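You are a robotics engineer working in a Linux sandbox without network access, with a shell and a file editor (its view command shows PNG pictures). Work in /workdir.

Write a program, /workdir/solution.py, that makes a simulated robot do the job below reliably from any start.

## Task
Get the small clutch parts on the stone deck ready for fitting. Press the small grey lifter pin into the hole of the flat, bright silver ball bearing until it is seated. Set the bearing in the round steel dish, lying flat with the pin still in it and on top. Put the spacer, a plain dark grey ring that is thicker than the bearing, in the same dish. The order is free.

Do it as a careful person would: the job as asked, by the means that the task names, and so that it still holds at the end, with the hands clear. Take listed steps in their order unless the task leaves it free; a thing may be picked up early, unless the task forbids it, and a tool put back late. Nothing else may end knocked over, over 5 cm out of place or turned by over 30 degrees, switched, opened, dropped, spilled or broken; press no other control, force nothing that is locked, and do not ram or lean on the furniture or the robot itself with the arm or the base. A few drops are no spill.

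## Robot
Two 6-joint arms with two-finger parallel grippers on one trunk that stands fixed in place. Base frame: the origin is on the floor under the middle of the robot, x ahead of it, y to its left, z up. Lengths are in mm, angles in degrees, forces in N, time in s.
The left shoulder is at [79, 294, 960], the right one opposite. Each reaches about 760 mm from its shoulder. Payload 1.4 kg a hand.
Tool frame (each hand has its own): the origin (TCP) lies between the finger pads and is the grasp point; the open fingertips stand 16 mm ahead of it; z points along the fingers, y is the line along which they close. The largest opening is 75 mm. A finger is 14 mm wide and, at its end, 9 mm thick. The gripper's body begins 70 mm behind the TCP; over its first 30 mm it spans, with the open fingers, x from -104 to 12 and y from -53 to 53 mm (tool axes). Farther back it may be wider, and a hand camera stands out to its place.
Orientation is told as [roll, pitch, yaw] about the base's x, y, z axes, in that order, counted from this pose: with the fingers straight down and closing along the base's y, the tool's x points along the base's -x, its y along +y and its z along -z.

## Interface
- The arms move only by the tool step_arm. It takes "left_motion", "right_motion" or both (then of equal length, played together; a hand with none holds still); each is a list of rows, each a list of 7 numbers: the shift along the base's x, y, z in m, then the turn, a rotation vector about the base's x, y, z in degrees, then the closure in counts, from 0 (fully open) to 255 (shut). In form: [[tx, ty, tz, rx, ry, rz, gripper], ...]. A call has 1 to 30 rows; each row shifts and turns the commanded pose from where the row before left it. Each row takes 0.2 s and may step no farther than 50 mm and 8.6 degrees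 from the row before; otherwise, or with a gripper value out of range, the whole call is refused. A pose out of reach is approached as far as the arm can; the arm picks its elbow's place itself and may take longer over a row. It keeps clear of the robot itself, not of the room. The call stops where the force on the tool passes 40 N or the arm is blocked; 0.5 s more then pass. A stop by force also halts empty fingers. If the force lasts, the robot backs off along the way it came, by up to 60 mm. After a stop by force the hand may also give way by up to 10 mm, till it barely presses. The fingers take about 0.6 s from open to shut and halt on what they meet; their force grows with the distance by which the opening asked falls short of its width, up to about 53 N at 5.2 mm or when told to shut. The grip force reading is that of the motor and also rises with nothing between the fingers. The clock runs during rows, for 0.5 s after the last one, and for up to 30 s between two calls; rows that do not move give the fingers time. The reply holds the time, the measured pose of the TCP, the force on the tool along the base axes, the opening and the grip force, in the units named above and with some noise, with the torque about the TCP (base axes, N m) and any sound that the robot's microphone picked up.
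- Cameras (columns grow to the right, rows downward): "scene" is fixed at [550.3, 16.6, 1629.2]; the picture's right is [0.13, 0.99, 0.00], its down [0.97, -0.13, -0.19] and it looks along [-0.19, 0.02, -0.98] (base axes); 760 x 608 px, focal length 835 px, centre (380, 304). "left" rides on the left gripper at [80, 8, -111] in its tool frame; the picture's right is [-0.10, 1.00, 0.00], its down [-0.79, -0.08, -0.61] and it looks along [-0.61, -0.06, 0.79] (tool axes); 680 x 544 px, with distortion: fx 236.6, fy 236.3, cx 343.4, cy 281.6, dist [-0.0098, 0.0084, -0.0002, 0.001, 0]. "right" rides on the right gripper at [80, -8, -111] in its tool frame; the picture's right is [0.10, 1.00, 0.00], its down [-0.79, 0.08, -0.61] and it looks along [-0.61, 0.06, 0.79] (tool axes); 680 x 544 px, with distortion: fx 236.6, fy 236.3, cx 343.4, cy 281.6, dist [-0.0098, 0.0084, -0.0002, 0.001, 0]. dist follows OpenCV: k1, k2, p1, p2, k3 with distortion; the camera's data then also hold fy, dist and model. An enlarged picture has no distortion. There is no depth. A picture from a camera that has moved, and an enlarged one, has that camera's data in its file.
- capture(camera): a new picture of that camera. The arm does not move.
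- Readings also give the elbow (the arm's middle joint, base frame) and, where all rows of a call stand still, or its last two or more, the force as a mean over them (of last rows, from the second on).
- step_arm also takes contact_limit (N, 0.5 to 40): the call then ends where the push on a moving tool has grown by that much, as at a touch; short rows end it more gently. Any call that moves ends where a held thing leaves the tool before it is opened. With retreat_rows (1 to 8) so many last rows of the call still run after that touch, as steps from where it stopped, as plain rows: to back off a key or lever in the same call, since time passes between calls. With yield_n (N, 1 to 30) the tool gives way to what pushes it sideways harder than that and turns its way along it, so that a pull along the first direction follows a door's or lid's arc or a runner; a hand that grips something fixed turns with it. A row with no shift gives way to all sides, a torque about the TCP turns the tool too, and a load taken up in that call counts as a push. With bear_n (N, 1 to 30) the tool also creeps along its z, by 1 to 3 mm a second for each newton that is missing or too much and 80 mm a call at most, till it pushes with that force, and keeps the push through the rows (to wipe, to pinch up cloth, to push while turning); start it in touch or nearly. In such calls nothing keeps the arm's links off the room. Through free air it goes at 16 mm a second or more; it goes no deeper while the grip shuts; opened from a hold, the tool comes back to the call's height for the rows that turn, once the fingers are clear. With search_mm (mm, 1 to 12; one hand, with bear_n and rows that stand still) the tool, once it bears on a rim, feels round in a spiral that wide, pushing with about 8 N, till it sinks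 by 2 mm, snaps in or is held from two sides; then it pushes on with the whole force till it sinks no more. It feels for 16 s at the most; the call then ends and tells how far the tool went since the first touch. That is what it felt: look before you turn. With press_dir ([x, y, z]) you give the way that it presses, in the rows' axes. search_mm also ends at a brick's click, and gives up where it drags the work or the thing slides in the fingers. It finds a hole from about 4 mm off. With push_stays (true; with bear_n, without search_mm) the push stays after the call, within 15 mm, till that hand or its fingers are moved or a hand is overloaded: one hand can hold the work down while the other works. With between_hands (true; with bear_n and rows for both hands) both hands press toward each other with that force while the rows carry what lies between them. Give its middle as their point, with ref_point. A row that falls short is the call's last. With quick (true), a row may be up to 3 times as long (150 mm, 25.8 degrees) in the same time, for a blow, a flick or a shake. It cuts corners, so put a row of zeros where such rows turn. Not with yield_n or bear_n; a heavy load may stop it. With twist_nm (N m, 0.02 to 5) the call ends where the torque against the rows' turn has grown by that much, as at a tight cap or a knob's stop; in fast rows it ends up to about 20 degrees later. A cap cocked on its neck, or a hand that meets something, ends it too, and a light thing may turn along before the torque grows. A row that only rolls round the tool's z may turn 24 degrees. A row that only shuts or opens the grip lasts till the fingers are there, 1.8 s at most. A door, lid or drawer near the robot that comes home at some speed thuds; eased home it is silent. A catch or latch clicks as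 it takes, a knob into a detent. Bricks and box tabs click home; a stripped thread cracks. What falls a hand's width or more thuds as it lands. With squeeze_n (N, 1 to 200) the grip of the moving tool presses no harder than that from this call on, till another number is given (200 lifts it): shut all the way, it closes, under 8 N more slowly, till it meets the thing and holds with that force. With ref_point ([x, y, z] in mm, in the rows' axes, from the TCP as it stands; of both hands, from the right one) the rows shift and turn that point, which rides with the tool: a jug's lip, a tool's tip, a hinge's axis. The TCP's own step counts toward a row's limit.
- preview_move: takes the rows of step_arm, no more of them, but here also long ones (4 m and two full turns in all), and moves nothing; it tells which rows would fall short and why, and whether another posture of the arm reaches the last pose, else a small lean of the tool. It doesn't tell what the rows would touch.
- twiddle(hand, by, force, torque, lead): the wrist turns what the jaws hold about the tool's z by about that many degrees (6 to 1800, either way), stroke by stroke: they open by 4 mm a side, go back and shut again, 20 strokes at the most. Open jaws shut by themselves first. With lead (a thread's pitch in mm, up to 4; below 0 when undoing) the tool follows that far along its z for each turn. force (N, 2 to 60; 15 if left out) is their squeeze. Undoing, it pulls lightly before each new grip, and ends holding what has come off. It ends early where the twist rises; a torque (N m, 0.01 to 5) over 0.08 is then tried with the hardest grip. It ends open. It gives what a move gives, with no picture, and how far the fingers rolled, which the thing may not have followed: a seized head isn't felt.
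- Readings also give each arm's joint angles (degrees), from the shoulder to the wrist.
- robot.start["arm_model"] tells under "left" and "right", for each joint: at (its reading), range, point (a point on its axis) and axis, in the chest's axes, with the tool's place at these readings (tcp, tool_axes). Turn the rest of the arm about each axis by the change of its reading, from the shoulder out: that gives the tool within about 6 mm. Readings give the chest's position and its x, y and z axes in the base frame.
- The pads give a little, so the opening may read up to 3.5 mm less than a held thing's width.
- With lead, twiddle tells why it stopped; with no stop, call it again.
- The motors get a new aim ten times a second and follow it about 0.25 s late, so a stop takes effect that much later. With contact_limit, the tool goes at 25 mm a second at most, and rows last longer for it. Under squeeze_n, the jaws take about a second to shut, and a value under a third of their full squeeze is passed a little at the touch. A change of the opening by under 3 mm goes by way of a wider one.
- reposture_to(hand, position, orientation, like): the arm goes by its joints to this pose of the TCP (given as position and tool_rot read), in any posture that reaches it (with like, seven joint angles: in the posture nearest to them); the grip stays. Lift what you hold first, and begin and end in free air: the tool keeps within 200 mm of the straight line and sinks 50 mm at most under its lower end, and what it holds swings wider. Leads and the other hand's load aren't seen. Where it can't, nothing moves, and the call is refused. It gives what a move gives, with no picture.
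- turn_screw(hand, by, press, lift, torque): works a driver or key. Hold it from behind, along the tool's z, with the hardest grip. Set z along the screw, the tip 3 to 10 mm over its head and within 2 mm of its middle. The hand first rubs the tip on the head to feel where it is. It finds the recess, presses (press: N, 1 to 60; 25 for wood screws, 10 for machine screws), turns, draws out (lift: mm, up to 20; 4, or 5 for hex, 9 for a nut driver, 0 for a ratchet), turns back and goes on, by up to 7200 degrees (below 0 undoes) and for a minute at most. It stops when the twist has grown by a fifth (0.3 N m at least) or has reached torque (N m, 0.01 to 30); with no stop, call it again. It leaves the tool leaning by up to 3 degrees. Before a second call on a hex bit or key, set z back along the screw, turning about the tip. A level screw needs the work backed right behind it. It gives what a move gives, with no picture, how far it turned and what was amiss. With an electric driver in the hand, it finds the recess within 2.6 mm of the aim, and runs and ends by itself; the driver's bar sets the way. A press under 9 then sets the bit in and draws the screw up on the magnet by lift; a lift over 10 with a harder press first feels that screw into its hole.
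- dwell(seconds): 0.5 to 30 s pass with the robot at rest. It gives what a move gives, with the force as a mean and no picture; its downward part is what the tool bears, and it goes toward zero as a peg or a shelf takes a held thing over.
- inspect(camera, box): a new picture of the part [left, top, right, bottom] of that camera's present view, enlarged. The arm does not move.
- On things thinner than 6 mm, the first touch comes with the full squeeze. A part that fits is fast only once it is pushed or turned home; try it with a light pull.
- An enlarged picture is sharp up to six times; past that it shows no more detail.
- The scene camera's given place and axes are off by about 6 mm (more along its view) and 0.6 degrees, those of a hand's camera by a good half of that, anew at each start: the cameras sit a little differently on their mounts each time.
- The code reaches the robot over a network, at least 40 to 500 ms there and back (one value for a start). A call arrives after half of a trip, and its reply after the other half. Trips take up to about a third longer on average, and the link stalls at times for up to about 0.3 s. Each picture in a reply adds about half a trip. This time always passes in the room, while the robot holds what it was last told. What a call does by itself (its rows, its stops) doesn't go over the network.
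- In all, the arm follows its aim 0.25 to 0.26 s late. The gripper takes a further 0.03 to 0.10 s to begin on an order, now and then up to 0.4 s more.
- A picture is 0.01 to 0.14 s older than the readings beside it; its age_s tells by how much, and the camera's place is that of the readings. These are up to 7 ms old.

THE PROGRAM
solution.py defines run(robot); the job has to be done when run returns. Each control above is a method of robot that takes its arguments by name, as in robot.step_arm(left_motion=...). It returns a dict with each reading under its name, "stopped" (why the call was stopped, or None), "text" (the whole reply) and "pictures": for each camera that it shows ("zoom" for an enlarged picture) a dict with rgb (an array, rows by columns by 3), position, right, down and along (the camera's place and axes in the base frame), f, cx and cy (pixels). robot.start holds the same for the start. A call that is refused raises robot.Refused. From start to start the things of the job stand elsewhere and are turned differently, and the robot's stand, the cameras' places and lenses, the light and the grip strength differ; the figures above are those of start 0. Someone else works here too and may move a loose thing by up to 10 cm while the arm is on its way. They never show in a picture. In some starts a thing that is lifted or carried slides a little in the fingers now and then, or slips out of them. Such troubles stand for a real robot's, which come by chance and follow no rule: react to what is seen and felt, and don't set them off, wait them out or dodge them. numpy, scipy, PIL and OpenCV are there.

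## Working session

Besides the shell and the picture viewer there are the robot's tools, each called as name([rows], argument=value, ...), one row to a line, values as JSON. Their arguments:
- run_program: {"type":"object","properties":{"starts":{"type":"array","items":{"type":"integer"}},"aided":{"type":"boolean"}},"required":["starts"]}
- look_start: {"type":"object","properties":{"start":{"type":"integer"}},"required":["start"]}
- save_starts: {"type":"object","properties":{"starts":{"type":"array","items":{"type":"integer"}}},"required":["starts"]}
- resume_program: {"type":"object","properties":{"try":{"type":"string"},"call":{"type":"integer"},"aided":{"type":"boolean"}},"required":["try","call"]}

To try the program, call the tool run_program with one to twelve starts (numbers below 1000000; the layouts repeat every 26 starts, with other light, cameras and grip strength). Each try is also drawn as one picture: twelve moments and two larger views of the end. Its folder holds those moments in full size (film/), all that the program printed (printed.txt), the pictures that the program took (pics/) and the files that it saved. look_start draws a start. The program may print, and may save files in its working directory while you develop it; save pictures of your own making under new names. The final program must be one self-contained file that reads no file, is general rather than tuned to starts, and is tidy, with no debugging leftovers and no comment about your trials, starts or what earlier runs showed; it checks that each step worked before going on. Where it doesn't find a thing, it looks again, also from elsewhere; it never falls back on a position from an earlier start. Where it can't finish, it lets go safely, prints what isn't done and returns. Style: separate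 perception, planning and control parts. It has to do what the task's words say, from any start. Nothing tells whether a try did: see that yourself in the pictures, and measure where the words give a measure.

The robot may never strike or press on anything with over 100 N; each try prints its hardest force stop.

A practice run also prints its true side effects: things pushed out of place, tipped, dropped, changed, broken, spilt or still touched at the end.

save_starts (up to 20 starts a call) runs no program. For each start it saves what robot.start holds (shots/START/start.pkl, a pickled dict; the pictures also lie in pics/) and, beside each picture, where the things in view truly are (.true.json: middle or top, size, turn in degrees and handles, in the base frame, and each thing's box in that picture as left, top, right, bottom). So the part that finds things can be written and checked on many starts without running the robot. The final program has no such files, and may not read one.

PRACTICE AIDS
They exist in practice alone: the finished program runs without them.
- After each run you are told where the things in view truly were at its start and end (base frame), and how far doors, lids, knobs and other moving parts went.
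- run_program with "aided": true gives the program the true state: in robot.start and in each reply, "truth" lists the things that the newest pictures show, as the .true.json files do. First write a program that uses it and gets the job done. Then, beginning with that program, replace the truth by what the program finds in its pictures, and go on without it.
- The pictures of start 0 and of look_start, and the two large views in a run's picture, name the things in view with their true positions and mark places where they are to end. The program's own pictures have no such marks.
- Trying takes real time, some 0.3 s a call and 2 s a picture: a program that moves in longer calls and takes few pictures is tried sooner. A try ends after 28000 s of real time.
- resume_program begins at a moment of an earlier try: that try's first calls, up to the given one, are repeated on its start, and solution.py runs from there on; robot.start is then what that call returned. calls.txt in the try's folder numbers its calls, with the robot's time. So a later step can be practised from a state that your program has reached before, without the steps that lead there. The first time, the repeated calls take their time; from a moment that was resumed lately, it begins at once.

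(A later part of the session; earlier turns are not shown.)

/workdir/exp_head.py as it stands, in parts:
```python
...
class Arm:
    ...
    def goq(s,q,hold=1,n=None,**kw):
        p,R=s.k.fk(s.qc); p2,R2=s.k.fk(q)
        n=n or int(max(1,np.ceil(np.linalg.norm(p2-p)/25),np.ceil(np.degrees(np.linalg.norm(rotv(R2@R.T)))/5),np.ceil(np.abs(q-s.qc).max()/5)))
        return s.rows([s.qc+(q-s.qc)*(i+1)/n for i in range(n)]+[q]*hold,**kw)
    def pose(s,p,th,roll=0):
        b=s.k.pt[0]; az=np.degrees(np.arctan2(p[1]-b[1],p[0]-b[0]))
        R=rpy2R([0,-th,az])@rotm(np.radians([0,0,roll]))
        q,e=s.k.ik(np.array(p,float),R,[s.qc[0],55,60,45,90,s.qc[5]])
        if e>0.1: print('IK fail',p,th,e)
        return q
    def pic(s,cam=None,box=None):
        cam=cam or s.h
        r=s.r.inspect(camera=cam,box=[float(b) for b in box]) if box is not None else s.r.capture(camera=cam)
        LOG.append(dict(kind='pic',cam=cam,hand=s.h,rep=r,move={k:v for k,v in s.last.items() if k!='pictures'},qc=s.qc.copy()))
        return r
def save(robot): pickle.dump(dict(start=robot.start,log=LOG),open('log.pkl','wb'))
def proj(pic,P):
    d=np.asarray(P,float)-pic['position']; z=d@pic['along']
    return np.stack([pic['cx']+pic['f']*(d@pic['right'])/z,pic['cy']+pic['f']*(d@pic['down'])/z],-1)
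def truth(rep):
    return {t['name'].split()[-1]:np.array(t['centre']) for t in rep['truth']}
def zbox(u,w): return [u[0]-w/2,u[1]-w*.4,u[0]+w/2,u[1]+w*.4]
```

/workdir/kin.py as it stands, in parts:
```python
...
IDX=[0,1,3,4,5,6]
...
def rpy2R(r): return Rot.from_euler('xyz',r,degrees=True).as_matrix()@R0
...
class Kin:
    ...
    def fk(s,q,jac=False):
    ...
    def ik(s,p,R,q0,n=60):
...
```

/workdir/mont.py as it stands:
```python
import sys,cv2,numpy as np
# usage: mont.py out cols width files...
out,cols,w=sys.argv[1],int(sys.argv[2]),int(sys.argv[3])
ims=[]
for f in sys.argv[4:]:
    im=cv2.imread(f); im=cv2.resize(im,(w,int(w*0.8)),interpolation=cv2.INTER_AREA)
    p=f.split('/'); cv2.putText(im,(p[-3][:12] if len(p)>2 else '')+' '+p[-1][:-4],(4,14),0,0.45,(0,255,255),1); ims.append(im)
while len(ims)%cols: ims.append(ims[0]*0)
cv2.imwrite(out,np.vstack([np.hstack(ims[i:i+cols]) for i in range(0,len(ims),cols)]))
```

View /workdir/pics/a.png

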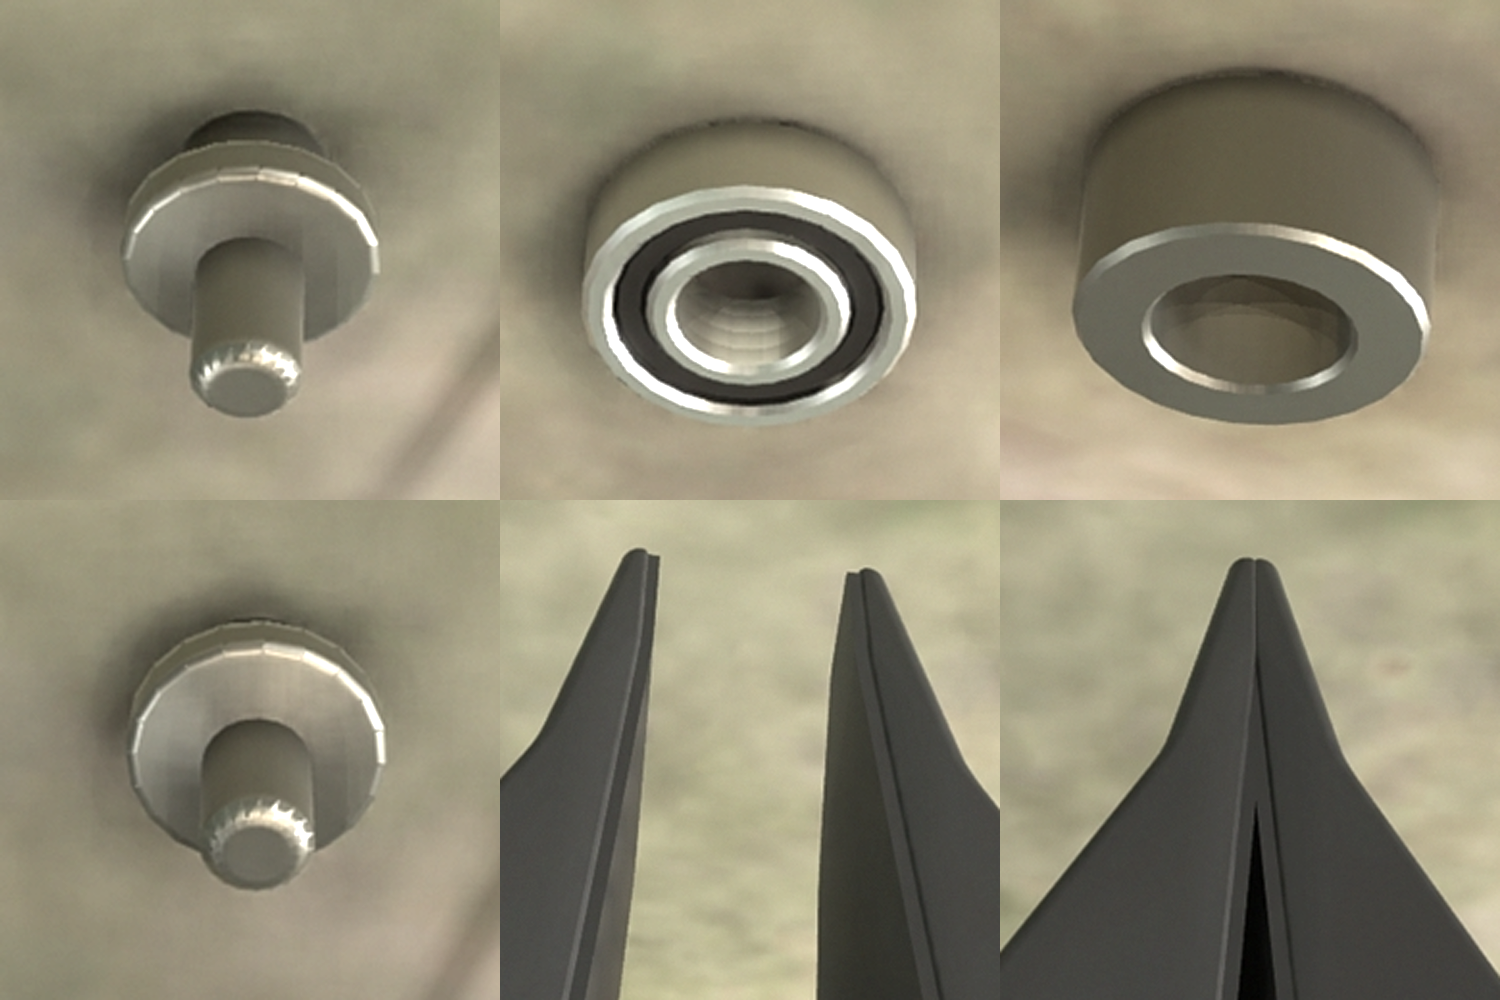

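```bash
cd /workdir; python3 - <<'E'
import pickle,numpy as np
from kin import *
np.set_printoptions(precision=3,suppress=True,linewidth=150)
for run in ('007_start2','008_start0','008_start1','008_start6','008_start11'):
    d=pickle.load(open(f'runs/{run}/log.pkl','rb')); k=Kin(d['start'],'right')
    E=[];T=[];Q=[]
    for l in d['log']:
        if l['kind']!='move' or l['hand']!='right': continue
        r=l['rep']; q=np.array(r['right_joint angles'])[IDX]
        p,R,J,P=k.fk(q,True); J=J*180/np.pi; J[:3]/=1000
        F=r.get('right_mean force',r['right_wrist_force'])
        T.append(J.T@np.r_[F,r['right_torque']]); E.append(q-l['qc']); Q.append(p)
    E=np.array(E);T=np.array(T)
    print(run)
    for j in range(6):
        A=np.c_[E[:,j],np.ones(len(E))]; x=np.linalg.lstsq(A,T[:,j],rcond=None)[0]
        print(' ',j,'Nm/rad %.1f'%(x[0]*57.3),'off %.2f'%x[1],'res %.2f'%np.std(A@x-T[:,j]),'e range',E[:,j].min().round(2),E[:,j].max().round(2),'tau',T[:,j].min().round(2),T[:,j].max().round(2))
E
```

```text
007_start2
  0 Nm/rad 45.8 off 0.03 res 0.26 e range -0.45 0.35 tau -0.89 0.72
  1 Nm/rad 46.3 off -0.15 res 0.52 e range -0.82 1.62 tau -1.31 1.8
  2 Nm/rad 56.5 off 0.46 res 0.72 e range -1.68 0.21 tau -2.45 1.57
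  3 Nm/rad 7.0 off -0.08 res 0.54 e range -0.38 1.17 tau -1.79 1.1
  4 Nm/rad -9.9 off -0.01 res 0.09 e range -0.7 0.5 tau -0.19 0.27
  5 Nm/rad 10.1 off -0.00 res 0.03 e range -0.5 0.5 tau -0.14 0.11
008_start0
  0 Nm/rad 22.7 off 0.01 res 0.16 e range -0.3 0.3 tau -0.33 0.34
  1 Nm/rad -34.7 off 0.59 res 0.47 e range -1.03 1.32 tau -0.63 1.91
  2 Nm/rad 95.9 off 0.53 res 1.46 e range -0.96 1.22 tau -2.13 3.5
  3 Nm/rad -14.4 off 0.49 res 1.38 e range -0.89 0.82 tau -1.71 2.94
  4 Nm/rad 8.9 off -0.02 res 0.08 e range -0.3 0.23 tau -0.2 0.14
  5 Nm/rad 1.2 off 0.01 res 0.03 e range -0.44 0.3 tau -0.06 0.07
008_start1
  0 Nm/rad 17.4 off 0.03 res 0.15 e range -0.3 0.61 tau -0.35 0.33
  1 Nm/rad -31.1 off 0.41 res 0.47 e range -1.44 1.13 tau -0.49 1.5
  2 Nm/rad 73.4 off 0.21 res 1.37 e range -0.98 1.76 tau -2.21 2.66
  3 Nm/rad 2.2 off 0.34 res 1.38 e range -1.29 0.66 tau -1.72 2.29
  4 Nm/rad -10.9 off -0.02 res 0.05 e range -0.2 0.4 tau -0.14 0.09
  5 Nm/rad 4.2 off 0.01 res 0.04 e range -0.3 0.4 tau -0.05 0.14
008_start6
  0 Nm/rad 32.3 off -0.08 res 0.16 e range -0.38 0.44 tau -0.43 0.26
  1 Nm/rad -31.6 off 0.31 res 0.41 e range -1.55 1.08 tau -0.64 1.43
  2 Nm/rad 102.4 off -0.33 res 1.04 e range -0.48 1.89 tau -2.3 2.77
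  3 Nm/rad -75.9 off 0.03 res 1.24 e range -1.18 0.52 tau -1.84 2.52
  4 Nm/rad -1.6 off 0.03 res 0.10 e range -0.23 0.2 tau -0.24 0.21
  5 Nm/rad 3.3 off -0.01 res 0.04 e range -0.33 0.44 tau -0.09 0.12
008_start11
  0 Nm/rad -8.2 off 0.02 res 0.14 e range -0.21 0.36 tau -0.33 0.31
  1 Nm/rad -34.0 off 0.44 res 0.54 e range -0.9 1.17 tau -0.52 2.43
  2 Nm/rad 104.2 off -0.00 res 1.29 e range -0.82 1.39 tau -1.77 3.76
  3 Nm/rad -48.7 off 0.26 res 1.27 e range -0.52 0.74 tau -1.36 2.95
  4 Nm/rad -0.8 off -0.02 res 0.07 e range -0.2 0.3 tau -0.24 0.11
  5 Nm/rad 4.8 off 0.03 res 0.04 e range -0.23 0.34 tau -0.05 0.13
```

```bash
cd /workdir; python3 - <<'E'
import pickle,numpy as np
from kin import *
np.set_printoptions(precision=2,suppress=True,linewidth=150)
for s in range(0,40,5):
    st=pickle.load(open(f'shots/{s}/start.pkl','rb'))
    for h in ('left','right'):
        p=st['pictures'][h]; R=rpy2R(st[h+'_tool_rot'])
        print(s,h,(p['position']-st[h+'_position'])@R,p['right']@R,p['along']@R,p['f'],p['cx'],p['cy'],p['dist']*100,p['rgb'].shape, st['pictures']['scene']['f'],st['pictures']['scene'].get('dist'))
E
cat > e4.py <<'E'
def run(robot):
    R=Arm(robot,'right'); L=Arm(robot,'left')
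    L.goq(L.pose([300,400,950],10)); R.goq(R.pose([300,-400,950],10))
    r=R.pic('scene'); T=truth(robot.start); T.update(truth(r)); sc=r['pictures']['scene']
    def look(a,P,w=170):
        r=a.pic(); pic=r['pictures'][a.h]
        u=proj(pic,P); u=np.clip(u,[w/2,w*.4],[680-w/2,544-w*.4])
        a.pic(box=zbox(u,w))
    P=T['pin']; v=(P-R.k.pt[0])*[1,1,0]; v/=np.linalg.norm(v)
    R.goq(R.pose(np.r_[P[:2]-v[:2]*30,820],40))
    for h,th in ((60,40),(40,42)):
        R.goq(R.pose(np.r_[P[:2]-v[:2]*5,720+h],th),hold=3); look(R,P,113)
    R.goq(R.pose(np.r_[P[:2]-v[:2]*30,820],40))
    R.goq(R.pose([400,-60,830],0),g=200,hold=3); R.pic()
    q,e=L.k.ik(np.array([325,50,850.]),rpy2R([0,-45,-55]),[50,30,100,0,90,0]); print(q,e)
    L.goq(q,hold=3)
    look(L,[400,-60,860],160)
    look(L,[400,-60,830],113)
    look(L,[335,-106,940],113)
    R.goq(R.pose([400,-60,830],0,-90),g=200,hold=3); R.pic()
    look(L,[400,-60,860],160)
    save(robot)
E
cat kin.py exp_head.py e4.py > solution.py
```

```text
0 left [  80.27    7.46 -110.43] [-0.1  1.   0. ] [-0.61 -0.06  0.79] 236.6 343.4 281.6 [-0.98  0.84 -0.02  0.1   0.  ] (544, 680, 3) 835.2 None
0 right [  80.31   -7.44 -110.72] [0.1 1.  0. ] [-0.61  0.06  0.79] 236.6 343.4 281.6 [-0.98  0.84 -0.02  0.1   0.  ] (544, 680, 3) 835.2 None
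5 left [  80.73    7.19 -110.44] [-0.09  1.   -0.  ] [-0.61 -0.06  0.79] 236.6 343.4 281.6 [-0.98  0.84 -0.02  0.1   0.  ] (544, 680, 3) 716.4 None
5 right [  79.93   -7.71 -110.9 ] [0.1 1.  0. ] [-0.61  0.06  0.79] 236.6 343.4 281.6 [-0.98  0.84 -0.02  0.1   0.  ] (544, 680, 3) 716.4 None
10 left [  80.22    8.27 -110.03] [-0.1  1.   0. ] [-0.61 -0.06  0.79] 236.6 343.4 281.6 [-0.98  0.84 -0.02  0.1   0.  ] (544, 680, 3) 664.2 None
10 right [  80.49   -8.34 -110.89] [0.1 1.  0. ] [-0.61  0.06  0.79] 236.6 343.4 281.6 [-0.98  0.84 -0.02  0.1   0.  ] (544, 680, 3) 664.2 None
15 left [  79.45    8.43 -109.09] [-0.1  1.  -0. ] [-0.61 -0.06  0.79] 236.6 343.4 281.6 [-0.98  0.84 -0.02  0.1   0.  ] (544, 680, 3) 800.6 None
15 right [  80.65   -8.36 -111.02] [ 0.1  1.  -0. ] [-0.61  0.06  0.79] 236.6 343.4 281.6 [-0.98  0.84 -0.02  0.1   0.  ] (544, 680, 3) 800.6 None
20 left [  79.74    7.73 -110.41] [-0.1  1.   0. ] [-0.61 -0.06  0.79] 236.6 343.4 281.6 [-0.98  0.84 -0.02  0.1   0.  ] (544, 680, 3) 835.2 None
20 right [  81.29   -7.42 -111.1 ] [ 0.1  1.  -0. ] [-0.61  0.06  0.79] 236.6 343.4 281.6 [-0.98  0.84 -0.02  0.1   0.  ] (544, 680, 3) 835.2 None
25 left [  80.95    7.96 -110.47] [-0.1  1.   0. ] [-0.61 -0.06  0.79] 236.6 343.4 281.6 [-0.98  0.84 -0.02  0.1   0.  ] (544, 680, 3) 835.2 None
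25 right [  79.92   -7.94 -111.33] [0.1 1.  0. ] [-0.61  0.06  0.79] 236.6 343.4 281.6 [-0.98  0.84 -0.02  0.1   0.  ] (544, 680, 3) 835.2 None
30 left [  80.21    7.81 -110.61] [-0.1  1.   0. ] [-0.61 -0.06  0.79] 236.6 343.4 281.6 [-0.98  0.84 -0.02  0.1   0.  ] (544, 680, 3) 733.5 None
30 right [  81.01   -7.93 -111.01] [0.1 1.  0. ] [-0.61  0.06  0.79] 236.6 343.4 281.6 [-0.98  0.84 -0.02  0.1   0.  ] (544, 680, 3) 733.5 None
35 left [  80.12    7.84 -110.49] [-0.1  1.  -0. ] [-0.61 -0.06  0.79] 236.6 343.4 281.6 [-0.98  0.84 -0.02  0.1   0.  ] (544, 680, 3) 835.2 None
35 right [  80.63   -7.54 -110.96] [0.1 1.  0. ] [-0.61  0.06  0.79] 236.6 343.4 281.6 [-0.98  0.84 -0.02  0.1   0.  ] (544, 680, 3) 835.2 None
```

run_program(starts=[11], aided=true)

```text
start 11: the program ran to its end; ended at 36 s after 24 calls; force stops 0; side effects: none; picture: runs/009_start11/film.png
truly, at the start (base frame, mm): clutch release bearing middle [434.0, -138.0, 724.0], turned 147.0 degrees; steel parts dish middle [488.0, 148.0, 741.0], turned -95.0 degrees; spacer ring middle [578.0, -191.0, 727.0], turned 174.0 degrees; clutch lifter pin middle [490.0, -180.0, 731.0], turned -90.0 degrees
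truly, at the end (base frame, mm): clutch release bearing middle [434.0, -138.0, 724.0], turned 147.0 degrees; steel parts dish middle [488.0, 148.0, 741.0], turned -95.0 degrees; spacer ring middle [578.0, -191.0, 727.0], turned 174.0 degrees; clutch lifter pin middle [490.0, -180.0, 731.0], turned -90.0 degrees; oil bottle middle [732.0, 198.0, 748.0], turned 2.0 degrees; clutch cover middle [820.0, -72.0, 781.0], turned -82.0 degrees; oil dipstick middle [818.0, -151.0, 827.0], turned -82.0 degrees
[ 39.72   5.05 141.41 -10.44  79.26 -10.93] 7.696058294826264e-06
```

```bash
cd /workdir; python3 mont.py pics/a.png 3 600 $(ls runs/009_start11/pics/*zoom.png)
```

```text
(no output)
```

View /workdir/pics/a.png

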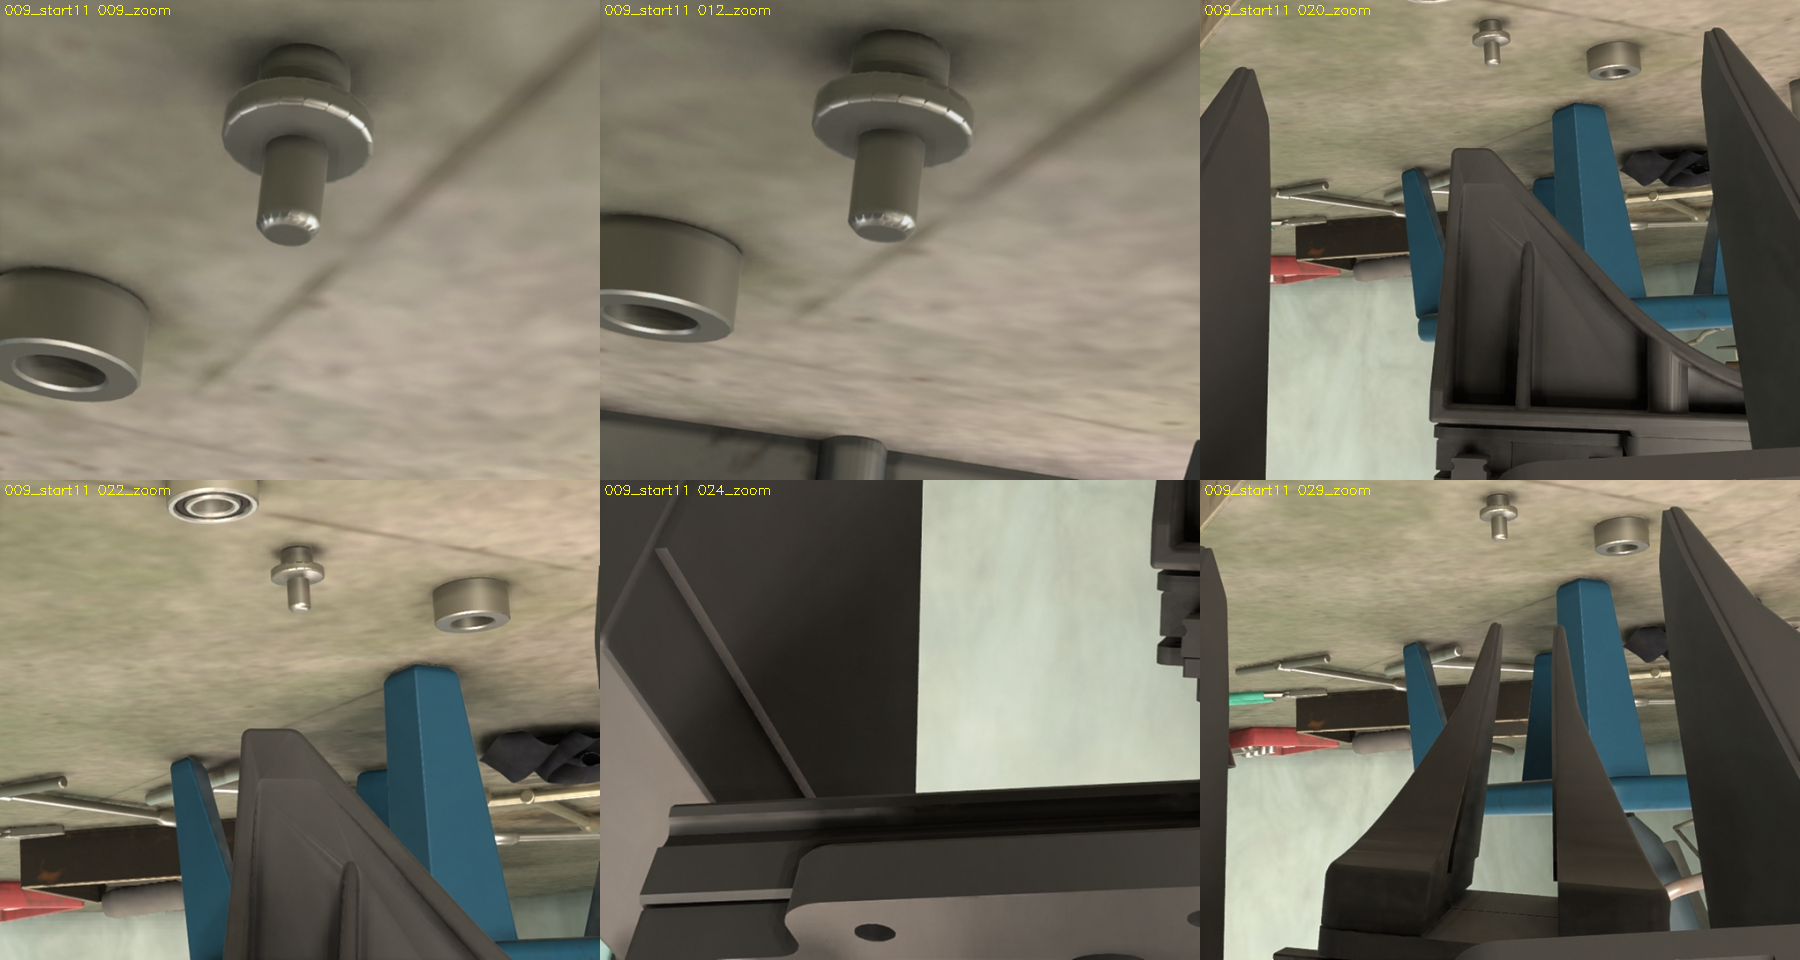

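```bash
mkdir -p /workdir/src; cd /workdir; cat > src/p0_geom.py <<'E'
import copy
from dataclasses import dataclass

import cv2
import numpy as np
from scipy.optimize import least_squares
from scipy.spatial.transform import Rotation

DECK = 720.0
UP = np.array([0.0, 0.0, 1.0])
FINGERS_DOWN = np.diag([-1.0, 1.0, -1.0])


class Trouble(Exception):
    """A step did not work out; the text tells how."""


# ======================================================================================
# Geometry
# ======================================================================================

def unit(v):
    return v / np.linalg.norm(v, axis=-1, keepdims=True)


def turn(vector):
    """Rotation matrix of a rotation vector in degrees."""
    x, y, z = np.radians(vector)
    angle = np.sqrt(x * x + y * y + z * z)
    if angle < 1e-12:
        return np.eye(3)
    cross = np.array([[0, -z, y], [z, 0, -x], [-y, x, 0]]) / angle
    return np.eye(3) + np.sin(angle) * cross + (1 - np.cos(angle)) * cross @ cross


def turn_vector(matrix):
    return Rotation.from_matrix(matrix).as_rotvec(degrees=True)


def frame(position, axes=None):
    pose = np.eye(4)
    pose[:3, 3] = position
    if axes is not None:
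        pose[:3, :3] = axes
    return pose


def inverse(pose):
    return frame(-pose[:3, 3] @ pose[:3, :3], pose[:3, :3].T)


def apply(pose, points):
    return np.asarray(points, float) @ pose[:3, :3].T + pose[:3, 3]


def nudged(pose, step):
    """The pose shifted by step[:3] and turned about its own origin by step[3:]."""
    return frame(pose[:3, 3] + step[:3], turn(step[3:]) @ pose[:3, :3])


def difference(goal, pose):
    """The step by which pose is nudged into goal."""
    return np.r_[goal[:3, 3] - pose[:3, 3], turn_vector(goal[:3, :3] @ pose[:3, :3].T)]


def angle_between(a, b):
    return np.degrees(np.arccos(np.clip(unit(a) @ unit(b), -1, 1)))


def level(heading):
    """Horizontal unit vector at that many degrees from the base's x."""
    return np.array([np.cos(np.radians(heading)), np.sin(np.radians(heading)), 0.0])


def heading_of(vector):
    return np.degrees(np.arctan2(vector[1], vector[0]))


def on_deck(point, height=0.0):
    return np.array([point[0], point[1], DECK + height])


def apart(a, b):
    """Distance of two points as seen from above."""
    return float(np.hypot(a[0] - b[0], a[1] - b[1]))

E
cat > src/p1_view.py <<'E'

# ======================================================================================
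# Perception: pictures, and the deck's grain as a map
# ======================================================================================

class View:
    """A picture with its lens and its camera's pose (axes: right, down, along)."""

    def __init__(self, picture):
        axes = np.array([picture["right"], picture["down"], picture["along"]]).T
        self.pose = frame(picture["position"], Rotation.from_matrix(axes).as_matrix())
        self.focal = np.array([picture["f"], picture.get("fy", picture["f"])])
        self.centre = np.array([picture["cx"], picture["cy"]]) - 0.5
        self.distortion = picture.get("dist")
        self.rgb = np.asarray(picture["rgb"], np.float32)
        self.shade = np.log(self.rgb + 12)
        self.size = np.array(self.rgb.shape[1::-1])

    @property
    def eye(self):
        return self.pose[:3, 3]

    def seen_from(self, pose):
        other = copy.copy(self)
        other.pose = pose
        return other

    def pixels(self, points):
        local = (points - self.eye) @ self.pose[:3, :3]
        flat = np.clip(local[..., :2] / np.maximum(local[..., 2:], 1e-3), -3, 3)
        if self.distortion is not None:
            k1, k2, p1, p2, k3 = self.distortion[:5]
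            x, y = flat[..., 0], flat[..., 1]
            r2 = x * x + y * y
            radial = 1 + r2 * (k1 + r2 * (k2 + r2 * k3))
            flat = np.stack([x * radial + 2 * p1 * x * y + p2 * (r2 + 2 * x * x),
                             y * radial + 2 * p2 * x * y + p1 * (r2 + 2 * y * y)], -1)
        return flat * self.focal + self.centre

    def shows(self, pixels, margin=2):
        return np.all((pixels >= margin) & (pixels < self.size - 1 - margin), axis=-1)

    def point_at(self, pixel, height):
        """Where a pixel's ray meets the level plane at that height (undistorted views)."""
        ray = self.pose[:3, :3] @ np.r_[(pixel - self.centre) / self.focal, 1]
        return self.eye + ray * (height - self.eye[2]) / ray[2]

    def scale_at(self, point):
        """Pixels per millimetre."""
        return self.focal[0] / max((point - self.eye) @ self.pose[:3, 2], 1.0)


def sample(image, pixels):
    pixels = pixels.astype(np.float32)
    return cv2.remap(image, pixels[..., 0], pixels[..., 1], cv2.INTER_LINEAR,
                     borderMode=cv2.BORDER_REPLICATE)


def blur(image, sigma):
    return cv2.GaussianBlur(image, (0, 0), sigma)


def peak_offset(before, peak, after):
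    """Where a parabola through three samples has its top, from the middle one."""
    return np.clip(0.5 * (before - after) / np.minimum(before - 2 * peak + after, -1e-9), -1, 1)


class DeckMap:
    """The deck from straight above, 1 mm a cell, made from a scene picture.

    Its frame is the one in which the job is planned. A hand camera finds its own pose in
    it by the stone's grain, which makes up for the errors of the arm's readings.
    """

    CORNER = np.array([300, -520])
    SHAPE = np.array([520, 1040])

    def __init__(self, scene):
        rows, columns = np.indices(self.SHAPE)
        self.cells = np.dstack([rows + self.CORNER[0], columns + self.CORNER[1],
                                np.full(self.SHAPE, DECK)])
        pixels = scene.pixels(self.cells)
        self.known = scene.shows(pixels)
        self.colour = sample(scene.rgb, pixels)
        self.grain = self.grain_of(self.colour)

    @staticmethod
    def grain_of(colour):
        shade = np.log(colour.mean(axis=2) + 5)
        return np.clip(blur(shade, 1.5) - blur(shade, 6), -0.04, 0.04)

    def matches(self, view, half, reach):
        """Deck points as the view's pose puts them, and where the map has the same grain."""
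        middle = (view.eye[:2] + 120 * unit(view.pose[:2, 2]) - self.CORNER).astype(int)
        low, high = np.maximum(middle - 260, 0), np.minimum(middle + 260, self.SHAPE)
        window = np.s_[low[0]:high[0], low[1]:high[1]]
        cells, known, mapped = self.cells[window], self.known[window], self.grain[window]
        pixels = view.pixels(cells)
        cell_size = ((cells - view.eye) ** 2).sum(axis=2) / (view.eye[2] - DECK) / view.focal[0]
        usable = known & view.shows(pixels) & (cell_size < 3.0)
        grain = self.grain_of(sample(view.rgb, pixels))
        seen, found = [], []
        wide = half + reach
        for i in range(wide, cells.shape[0] - wide, half):
            for j in range(wide, cells.shape[1] - wide, half):
                patch = np.s_[i - half:i + half + 1, j - half:j + half + 1]
                if not usable[patch].all():
                    continue
                fit = cv2.matchTemplate(mapped[i - wide:i + wide + 1, j - wide:j + wide + 1],
                                        grain[patch], cv2.TM_CCOEFF_NORMED)
                a, b = np.unravel_index(fit.argmax(), fit.shape)
                if fit[a, b] > 0.55 and 0 < a < 2 * reach and 0 < b < 2 * reach:
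                    shift = [a - reach + peak_offset(*fit[a - 1:a + 2, b]),
                             b - reach + peak_offset(*fit[a, b - 1:b + 2]), 0]
                    seen.append(cells[i, j])
                    found.append(cells[i, j] + shift)
        return np.array(seen), np.array(found)

    def camera_pose(self, view, rough):
        """The true pose of a hand camera, or None. With rough, view.pose may be far off."""
        for half, reach in ((22, 45), (20, 10), (16, 4))[0 if rough else 1:]:
            seen, found = self.matches(view, half, reach)
            if len(seen) < 12:
                return None
            _, agree = cv2.findHomography(seen[:, :2], found[:, :2], cv2.RANSAC, 0.5 + reach / 15)
            if agree is None or agree.sum() < 12:
                return None
            agree = agree.ravel() > 0
            rays, found = seen[agree] - view.eye, found[agree]

            def misses(step):
                eye, turned = view.eye + step[:3], rays @ turn(step[3:]).T
                return (eye + turned * (DECK - eye[2]) / turned[:, 2:] - found)[:, :2].ravel()

            solved = least_squares(misses, np.zeros(6), loss="soft_l1", f_scale=0.3)
            view = view.seen_from(nudged(view.pose, solved.x))
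        spread = np.linalg.svd(found - found.mean(axis=0))[1][1] / np.sqrt(len(found))
        good = len(found) >= 25 and spread > 18 and np.median(np.abs(solved.fun)) < 0.4
        return view.pose if good else None

E
cat > t_reg.py <<'E'
import pickle,sys,time
exec(open('src/p0_geom.py').read()+open('src/p1_view.py').read())
np.set_printoptions(precision=2,suppress=True,linewidth=170)
for run in sys.argv[1:]:
    d=pickle.load(open(f'runs/{run}/log.pkl','rb'))
    pics=[l for l in d['log'] if l['kind']=='pic']
    M=DeckMap(View(pics[0]['rep']['pictures']['scene']))
    out=[]; last=None; t=time.time(); n=0
    for i,l in enumerate(pics):
        P=l['rep']['pictures']; h=l['hand']
        T={t['name'].split()[-1]:np.array(t['centre']) for t in l['rep']['truth']}
        if l['cam']=='scene':
            if 'zoom' in P: out.append(dict(cam='scene',pic=P['zoom'],pose=View(P['zoom']).pose,T=T))
            continue
        if h in P:
            v=View(P[h]); last=M.camera_pose(v,True); n+=1
            if last is None: print(run,i,'fail',v.eye)
            lastp=v.eye
        elif last is not None:
            out.append(dict(cam=h,pic=P['zoom'],pose=last if np.linalg.norm(lastp-P['zoom']['position'])<.5 else None,move=l['move'],T=T))
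    print(run,(time.time()-t)/n,'s each')
    pickle.dump(out,open(f'runs/{run}/zooms.pkl','wb'))
E
python3 t_reg.py 008_start0 008_start1 008_start6 008_start11 009_start11
```

```text
008_start0 1.2067742222233822 s each
008_start1 1.2058917813830905 s each
008_start6 1 fail [ 206.6 -370.3 1045.1]
008_start6 1.1209120485517714 s each
008_start11 1.31830432540492 s each
009_start11 3 fail [ 360.9 -225.4  791.5]
009_start11 0.7283399999141693 s each
```

```bash
cd /workdir; cat > src/p2_shapes.py <<'E'

# ======================================================================================
# Perception: the parts and the fingers, found by their edges
# ======================================================================================

@dataclass(frozen=True)
class Shape:
    """A turned part, standing on its foot with its axis along z."""

    name: str
    solids: tuple    # cylinders (radius, bottom, top) that hide what is behind them
    rims: tuple      # circular edges (radius, height)

    @property
    def radius(self):
        return max(radius for radius, _ in self.rims + tuple(s[:2] for s in self.solids))

    @property
    def height(self):
        return max(height for _, height in self.rims)

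    def hides(self, points, eye):
        """Which points lie behind the part; all in the part's own frame."""
        rays = eye - points
        a = np.maximum((rays[:, :2] ** 2).sum(axis=1), 1e-9)
        b = (points[:, :2] * rays[:, :2]).sum(axis=1)
        rise = np.where(np.abs(rays[:, 2]) < 1e-6, 1e-6, rays[:, 2])
        hidden = np.zeros(len(points), bool)
        for radius, bottom, top in self.solids:
            root = b * b - a * ((points[:, :2] ** 2).sum(axis=1) - (radius - 0.15) ** 2)
            half = np.sqrt(np.maximum(root, 0))
            slab = np.sort([(bottom + 0.15 - points[:, 2]) / rise,
                            (top - 0.15 - points[:, 2]) / rise], axis=0)
            enter = np.maximum.reduce([(-b - half) / a, slab[0], np.zeros(len(points))])
            hidden |= (root > 0) & (np.minimum((half - b) / a, slab[1]) > enter)
        return hidden

    def outline(self, eye):
        """Points on the edges that show from eye, and the edges' directions there."""
        spacing = self.radius / 14
        points, along = [], []
        for radius, height in self.rims:
            a = np.linspace(0, 2 * np.pi, int(2 * np.pi * radius / spacing), endpoint=False)
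            points.append(np.c_[radius * np.cos(a), radius * np.sin(a), np.full(len(a), height)])
            along.append(np.c_[-np.sin(a), np.cos(a), np.zeros(len(a))])
        off_axis = np.hypot(eye[0], eye[1])
        step = spacing * np.linalg.norm(eye) / max(off_axis, 1e-3)
        for radius, bottom, top in self.solids:
            heights = np.arange(bottom + 0.5 + step / 2, top - 0.5, step)
            for side in (-1, 1) if off_axis > 2 * radius else ():
                graze = level(heading_of(eye) + side * np.degrees(np.arccos(radius / off_axis)))
                points.append(radius * graze + heights[:, None] * UP)
                along.append(np.tile(UP, (len(heights), 1)))
        points, along = np.vstack(points), np.vstack(along)
        shown = ~self.hides(points, eye)
        return points[shown], along[shown]


BEARING = Shape("bearing", ((14, 0, 7.5),),
                ((14, 0.4), (14, 7.5), (11.5, 8), (8.4, 8), (6.0, 7.6)))
SPACER = Shape("spacer", ((15, 0, 13.4),),
               ((15, 0.4), (15, 13.4), (8.6, 13.6)))
PIN = Shape("pin", ((6, 0, 7), (9.5, 7, 9.6), (4, 10, 21)),
            ((5.8, 0.3), (9.5, 7.2), (9.5, 9.6), (4, 10), (4, 20.8), (2.8, 22)))


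def edge_pixels(view, pose, points, along):
    """Where edge points of a thing at that pose fall in the picture, and the edges' normals."""
    pixels = view.pixels(apply(pose, points))
    ahead = unit(view.pixels(apply(pose, points + 0.05 * along)) - pixels + 1e-9)
    return pixels, np.c_[-ahead[:, 1], ahead[:, 0]]


def nearest_edges(shade, pixels, normals, reach):
    """For each pixel: how far along its normal a clear edge lies, and that edge's contrast."""
    steps = np.arange(-reach - 1.5, reach + 1.6, 0.5)
    line = pixels[:, None] + steps[:, None] * normals[:, None]
    sideways = normals[:, None, ::-1] * [1, -1]
    profile = sum(sample(shade, line + k * sideways) for k in (-1.5, 0, 1.5)) / 3
    slope = np.linalg.norm(profile[:, 2:] - profile[:, :-2], axis=2)
    middle, steps = slope[:, 1:-1], steps[2:-2]
    peaks = middle * (middle >= slope[:, :-2]) * (middle > slope[:, 2:])
    best = (np.minimum(peaks, 0.12) * np.exp(-(steps / reach) ** 2 * 1.5)).argmax(axis=1)
    rows = np.arange(len(pixels))
    fine = peak_offset(slope[rows, best], slope[rows, best + 1], slope[rows, best + 2])
    return steps[best] + 0.5 * fine, peaks[rows, best]


def fit_edges(view, outline, pose, slack, reaches=(1.2, 0.8, 0.5, 0.35, 0.3)):
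    """Moves a thing until its edges lie on those of the picture.

    outline(pose) gives the edges in the thing's frame. slack tells how far the pose may be
    off: along x, y, z in mm and about them in degrees. Returns the pose and the share of
    the edges that the picture bears out.
    """
    first, share = pose, 0.0
    scale = view.scale_at(pose[:3, 3])
    shade = blur(view.shade, 0.8)
    for reach in np.maximum(np.array(reaches) * scale, 1.5):
        points, along = outline(pose)
        pixels, normals = edge_pixels(view, pose, points, along)
        inside = view.shows(pixels)
        if inside.sum() < 20:
            return first, 0.0
        points, pixels, normals = points[inside], pixels[inside], normals[inside]
        offsets, contrast = nearest_edges(shade, pixels, normals, reach)
        trust = np.clip((contrast - 0.015) / 0.04, 0, 1)
        slopes = np.column_stack([
            ((view.pixels(apply(nudged(pose, 0.01 * e), points)) - pixels) * normals).sum(axis=1)
            for e in np.eye(6)]) / 0.01
        prior = 1 / np.asarray(slack, float) ** 2
        step = np.zeros(6)
        for _ in range(5):
            misses = offsets - slopes @ step
            weights = trust / (1 + (misses / (0.4 * reach)) ** 2) ** 2 / 8
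            step = np.linalg.solve(slopes.T @ (slopes * weights[:, None]) + np.diag(prior),
                                   slopes.T @ (weights * offsets) + prior * difference(first, pose))
        pose = nudged(pose, step)
        near = np.abs(offsets - slopes @ step) < max(0.2 * scale, 0.8)
        share = float((trust * near).sum() / len(inside))
    return pose, share


def outline_of(shape, view):
    return lambda pose: shape.outline(apply(inverse(pose), view.eye))


def edge_field(view, shrink):
    """The picture's edges as vectors at twice their angle, no longer than one."""
    small = cv2.resize(view.shade, None, fx=shrink, fy=shrink, interpolation=cv2.INTER_AREA)
    dx, dy = (cv2.Scharr(small, cv2.CV_32F, *order) / 32 for order in ((1, 0), (0, 1)))
    field = np.dstack([(dx * dx - dy * dy).sum(axis=2), (2 * dx * dy).sum(axis=2)])
    return field / (np.linalg.norm(field, axis=2, keepdims=True) + 0.06 ** 2)


def search_edges(view, outline, pose, within, count=1, cell=0.5):
    """The best places for a thing within so many mm of pose, as (score, pixel of its origin)."""
    scale = view.scale_at(pose[:3, 3])
    shrink = min(1.0, 1 / (cell * scale))
    field = edge_field(view, shrink)
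    pixels, normals = edge_pixels(view, pose, *outline(pose))
    origin = view.pixels(pose[:3, 3])
    spots = np.round((pixels - origin) * shrink).astype(int)
    half = np.abs(spots).max() + 1
    stamp = np.zeros((2 * half + 1, 2 * half + 1, 2), np.float32)
    doubled = np.c_[normals[:, 0] ** 2 - normals[:, 1] ** 2, 2 * normals[:, 0] * normals[:, 1]]
    np.add.at(stamp, (spots[:, 1] + half, spots[:, 0] + half), doubled / len(spots))
    score = sum(cv2.filter2D(field[..., k], -1, stamp[..., k], borderType=cv2.BORDER_CONSTANT)
                for k in (0, 1))
    grid = (np.dstack(np.indices(score.shape)[::-1]) + 0.5) / shrink - 0.5
    score[np.linalg.norm(grid - origin, axis=2) > within * scale] = -1
    places = []
    for _ in range(count):
        row, column = np.unravel_index(score.argmax(), score.shape)
        places.append((float(score[row, column]), grid[row, column]))
        cv2.circle(score, (int(column), int(row)), int(half * 0.8), -1, -1)
    return places

E
cat > dbg.py <<'E'
def draw(view,outline,pose,size=320,label='',span=None,col=(255,0,0)):
    P,A=outline(pose); u,n=edge_pixels(view,pose,P,A)
    c=(u.max(0)+u.min(0))/2; w=span or (u.max(0)-u.min(0)).max()*1.35
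    k=size/w; M=np.array([[k,0,size/2-k*c[0]],[0,k,size/2-k*c[1]]])
    im=cv2.warpAffine(view.rgb,M,(size,size),flags=cv2.INTER_CUBIC); im=np.clip(im*130/max(np.median(im),60),0,255).astype(np.uint8)
    for p in u@M[:,:2].T+M[:,2]: cv2.circle(im,(int(round(p[0]*8)),int(round(p[1]*8))),6,col,-1,cv2.LINE_AA,3)
    cv2.putText(im,label,(3,13),0,0.42,(255,255,0),1)
    return im
def sheet(ims,cols,out='pics/a.png'):
    ims=list(ims)
    while len(ims)%cols: ims.append(ims[0]*0)
    cv2.imwrite(out,np.vstack([np.hstack(ims[i:i+cols]) for i in range(0,len(ims),cols)])[...,::-1])
np.set_printoptions(precision=2,suppress=True,linewidth=170)
E
cat > t_fit.py <<'E'
import pickle,sys,time
exec(''.join(open(f).read() for f in ('src/p0_geom.py','src/p1_view.py','src/p2_shapes.py','dbg.py')))
SH={'pin':PIN,'bearing':BEARING,'ring':SPACER}
OBS=[]
for run in '008_start0 008_start1 008_start6 008_start11 009_start11'.split():
    for z in pickle.load(open(f'runs/{run}/zooms.pkl','rb')):
        if z['pose'] is None: continue
        v=View(z['pic']).seen_from(z['pose'])
        for n,s in SH.items():
            if n not in z['T']: continue
            p=on_deck(z['T'][n]); u=v.pixels(p+5*UP)
            if np.linalg.norm(u-v.size/2)>190 or (z['cam']!='scene' and v.scale_at(p)<3.5): continue
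            o=outline_of(s,v); sc,px=search_edges(v,o,frame(p),25)[0]
            pose,sh=fit_edges(v,o,frame(v.point_at(px,DECK)),[5,5,.01 if z['cam']=='scene' else 3,.1,.1,.01])
            print(run,z['cam'],n,'%.2f %.2f'%(sc,sh),pose[:3,3]-p,'el %.0f'%(90-angle_between(v.eye-p,UP)))
            OBS.append((run,n,z['cam'],v,pose,sh))
pickle.dump([(r,n,c,v.__dict__,p,s) for r,n,c,v,p,s in OBS],open('obs.pkl','wb'))
ims=[]
for n in SH:
    O=[o for o in OBS if o[1]==n and o[5]>0.3]
    ims+=[draw(o[3],outline_of(SH[n],o[3]),o[4],380) for o in (O[0],O[3],O[-1],O[-3])]
sheet(ims,4)
E
python3 t_fit.py | awk 'NR<=32 || /009_/'
```

```text
008_start0 scene pin 0.82 0.61 [10.11  0.09 -0.  ] el 81
008_start0 scene bearing 0.91 0.63 [10.3   0.28 -0.  ] el 80
008_start0 scene ring 0.88 0.76 [ 9.66  0.33 -0.  ] el 89
008_start0 right pin 0.60 0.54 [10.91  0.6  -0.89] el 63
008_start0 right pin 0.63 0.55 [11.15  0.69 -1.28] el 60
008_start0 right pin 0.56 0.62 [11.01  0.62 -1.06] el 59
008_start0 right pin 0.51 0.66 [ 9.79 -0.04  0.32] el 45
008_start0 right bearing 0.84 0.71 [10.34  0.06 -1.27] el 65
008_start0 right bearing 0.82 0.71 [10.24  0.02 -0.94] el 63
008_start0 right bearing 0.79 0.67 [10.1  -0.07 -0.62] el 63
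008_start0 right bearing 0.73 0.49 [10.4  -0.64 -0.18] el 49
008_start0 right ring 0.60 0.75 [ 9.77  0.43 -0.36] el 50
008_start0 right ring 0.59 0.64 [ 9.81  0.44 -0.28] el 45
008_start0 right ring 0.56 0.63 [9.54 0.26 0.04] el 43
008_start0 right ring 0.55 0.61 [ 7.39 -1.57  1.23] el 27
008_start1 scene pin 0.80 0.57 [-5.21 -5.09 -0.  ] el 76
008_start1 scene bearing 0.87 0.59 [-4.46 -5.59 -0.  ] el 84
008_start1 scene ring 0.77 0.49 [-4.77 -5.63 -0.  ] el 86
008_start1 right pin 0.75 0.50 [-4.64 -4.97 -0.71] el 61
008_start1 right pin 0.72 0.58 [-4.43 -4.81 -1.12] el 58
008_start1 right pin 0.68 0.72 [-5.2  -5.14 -0.39] el 57
008_start1 right pin 0.59 0.51 [-2.   -4.18 -2.84] el 44
008_start1 right bearing 0.78 0.61 [-4.88 -5.83 -0.86] el 48
008_start1 right bearing 0.79 0.62 [-4.6  -5.65 -1.16] el 43
008_start1 right ring 0.67 0.69 [-4.17 -5.   -1.55] el 42
008_start1 right ring 0.64 0.46 [-2.62 -4.72 -1.49] el 34
008_start1 right ring 0.59 0.52 [-1.82 -4.08 -1.59] el 30
008_start6 scene pin 0.77 0.54 [ 7.93  2.24 -0.  ] el 81
008_start6 scene bearing 0.90 0.67 [ 7.9   2.35 -0.  ] el 81
008_start6 scene ring 0.79 0.65 [ 8.19  2.19 -0.  ] el 71
008_start6 right pin 0.57 0.60 [ 8.65  2.69 -0.99] el 62
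008_start6 right pin 0.61 0.70 [ 8.7   2.68 -1.09] el 58
009_start11 right pin 0.48 0.76 [ 5.16  5.86 -0.56] el 35
```

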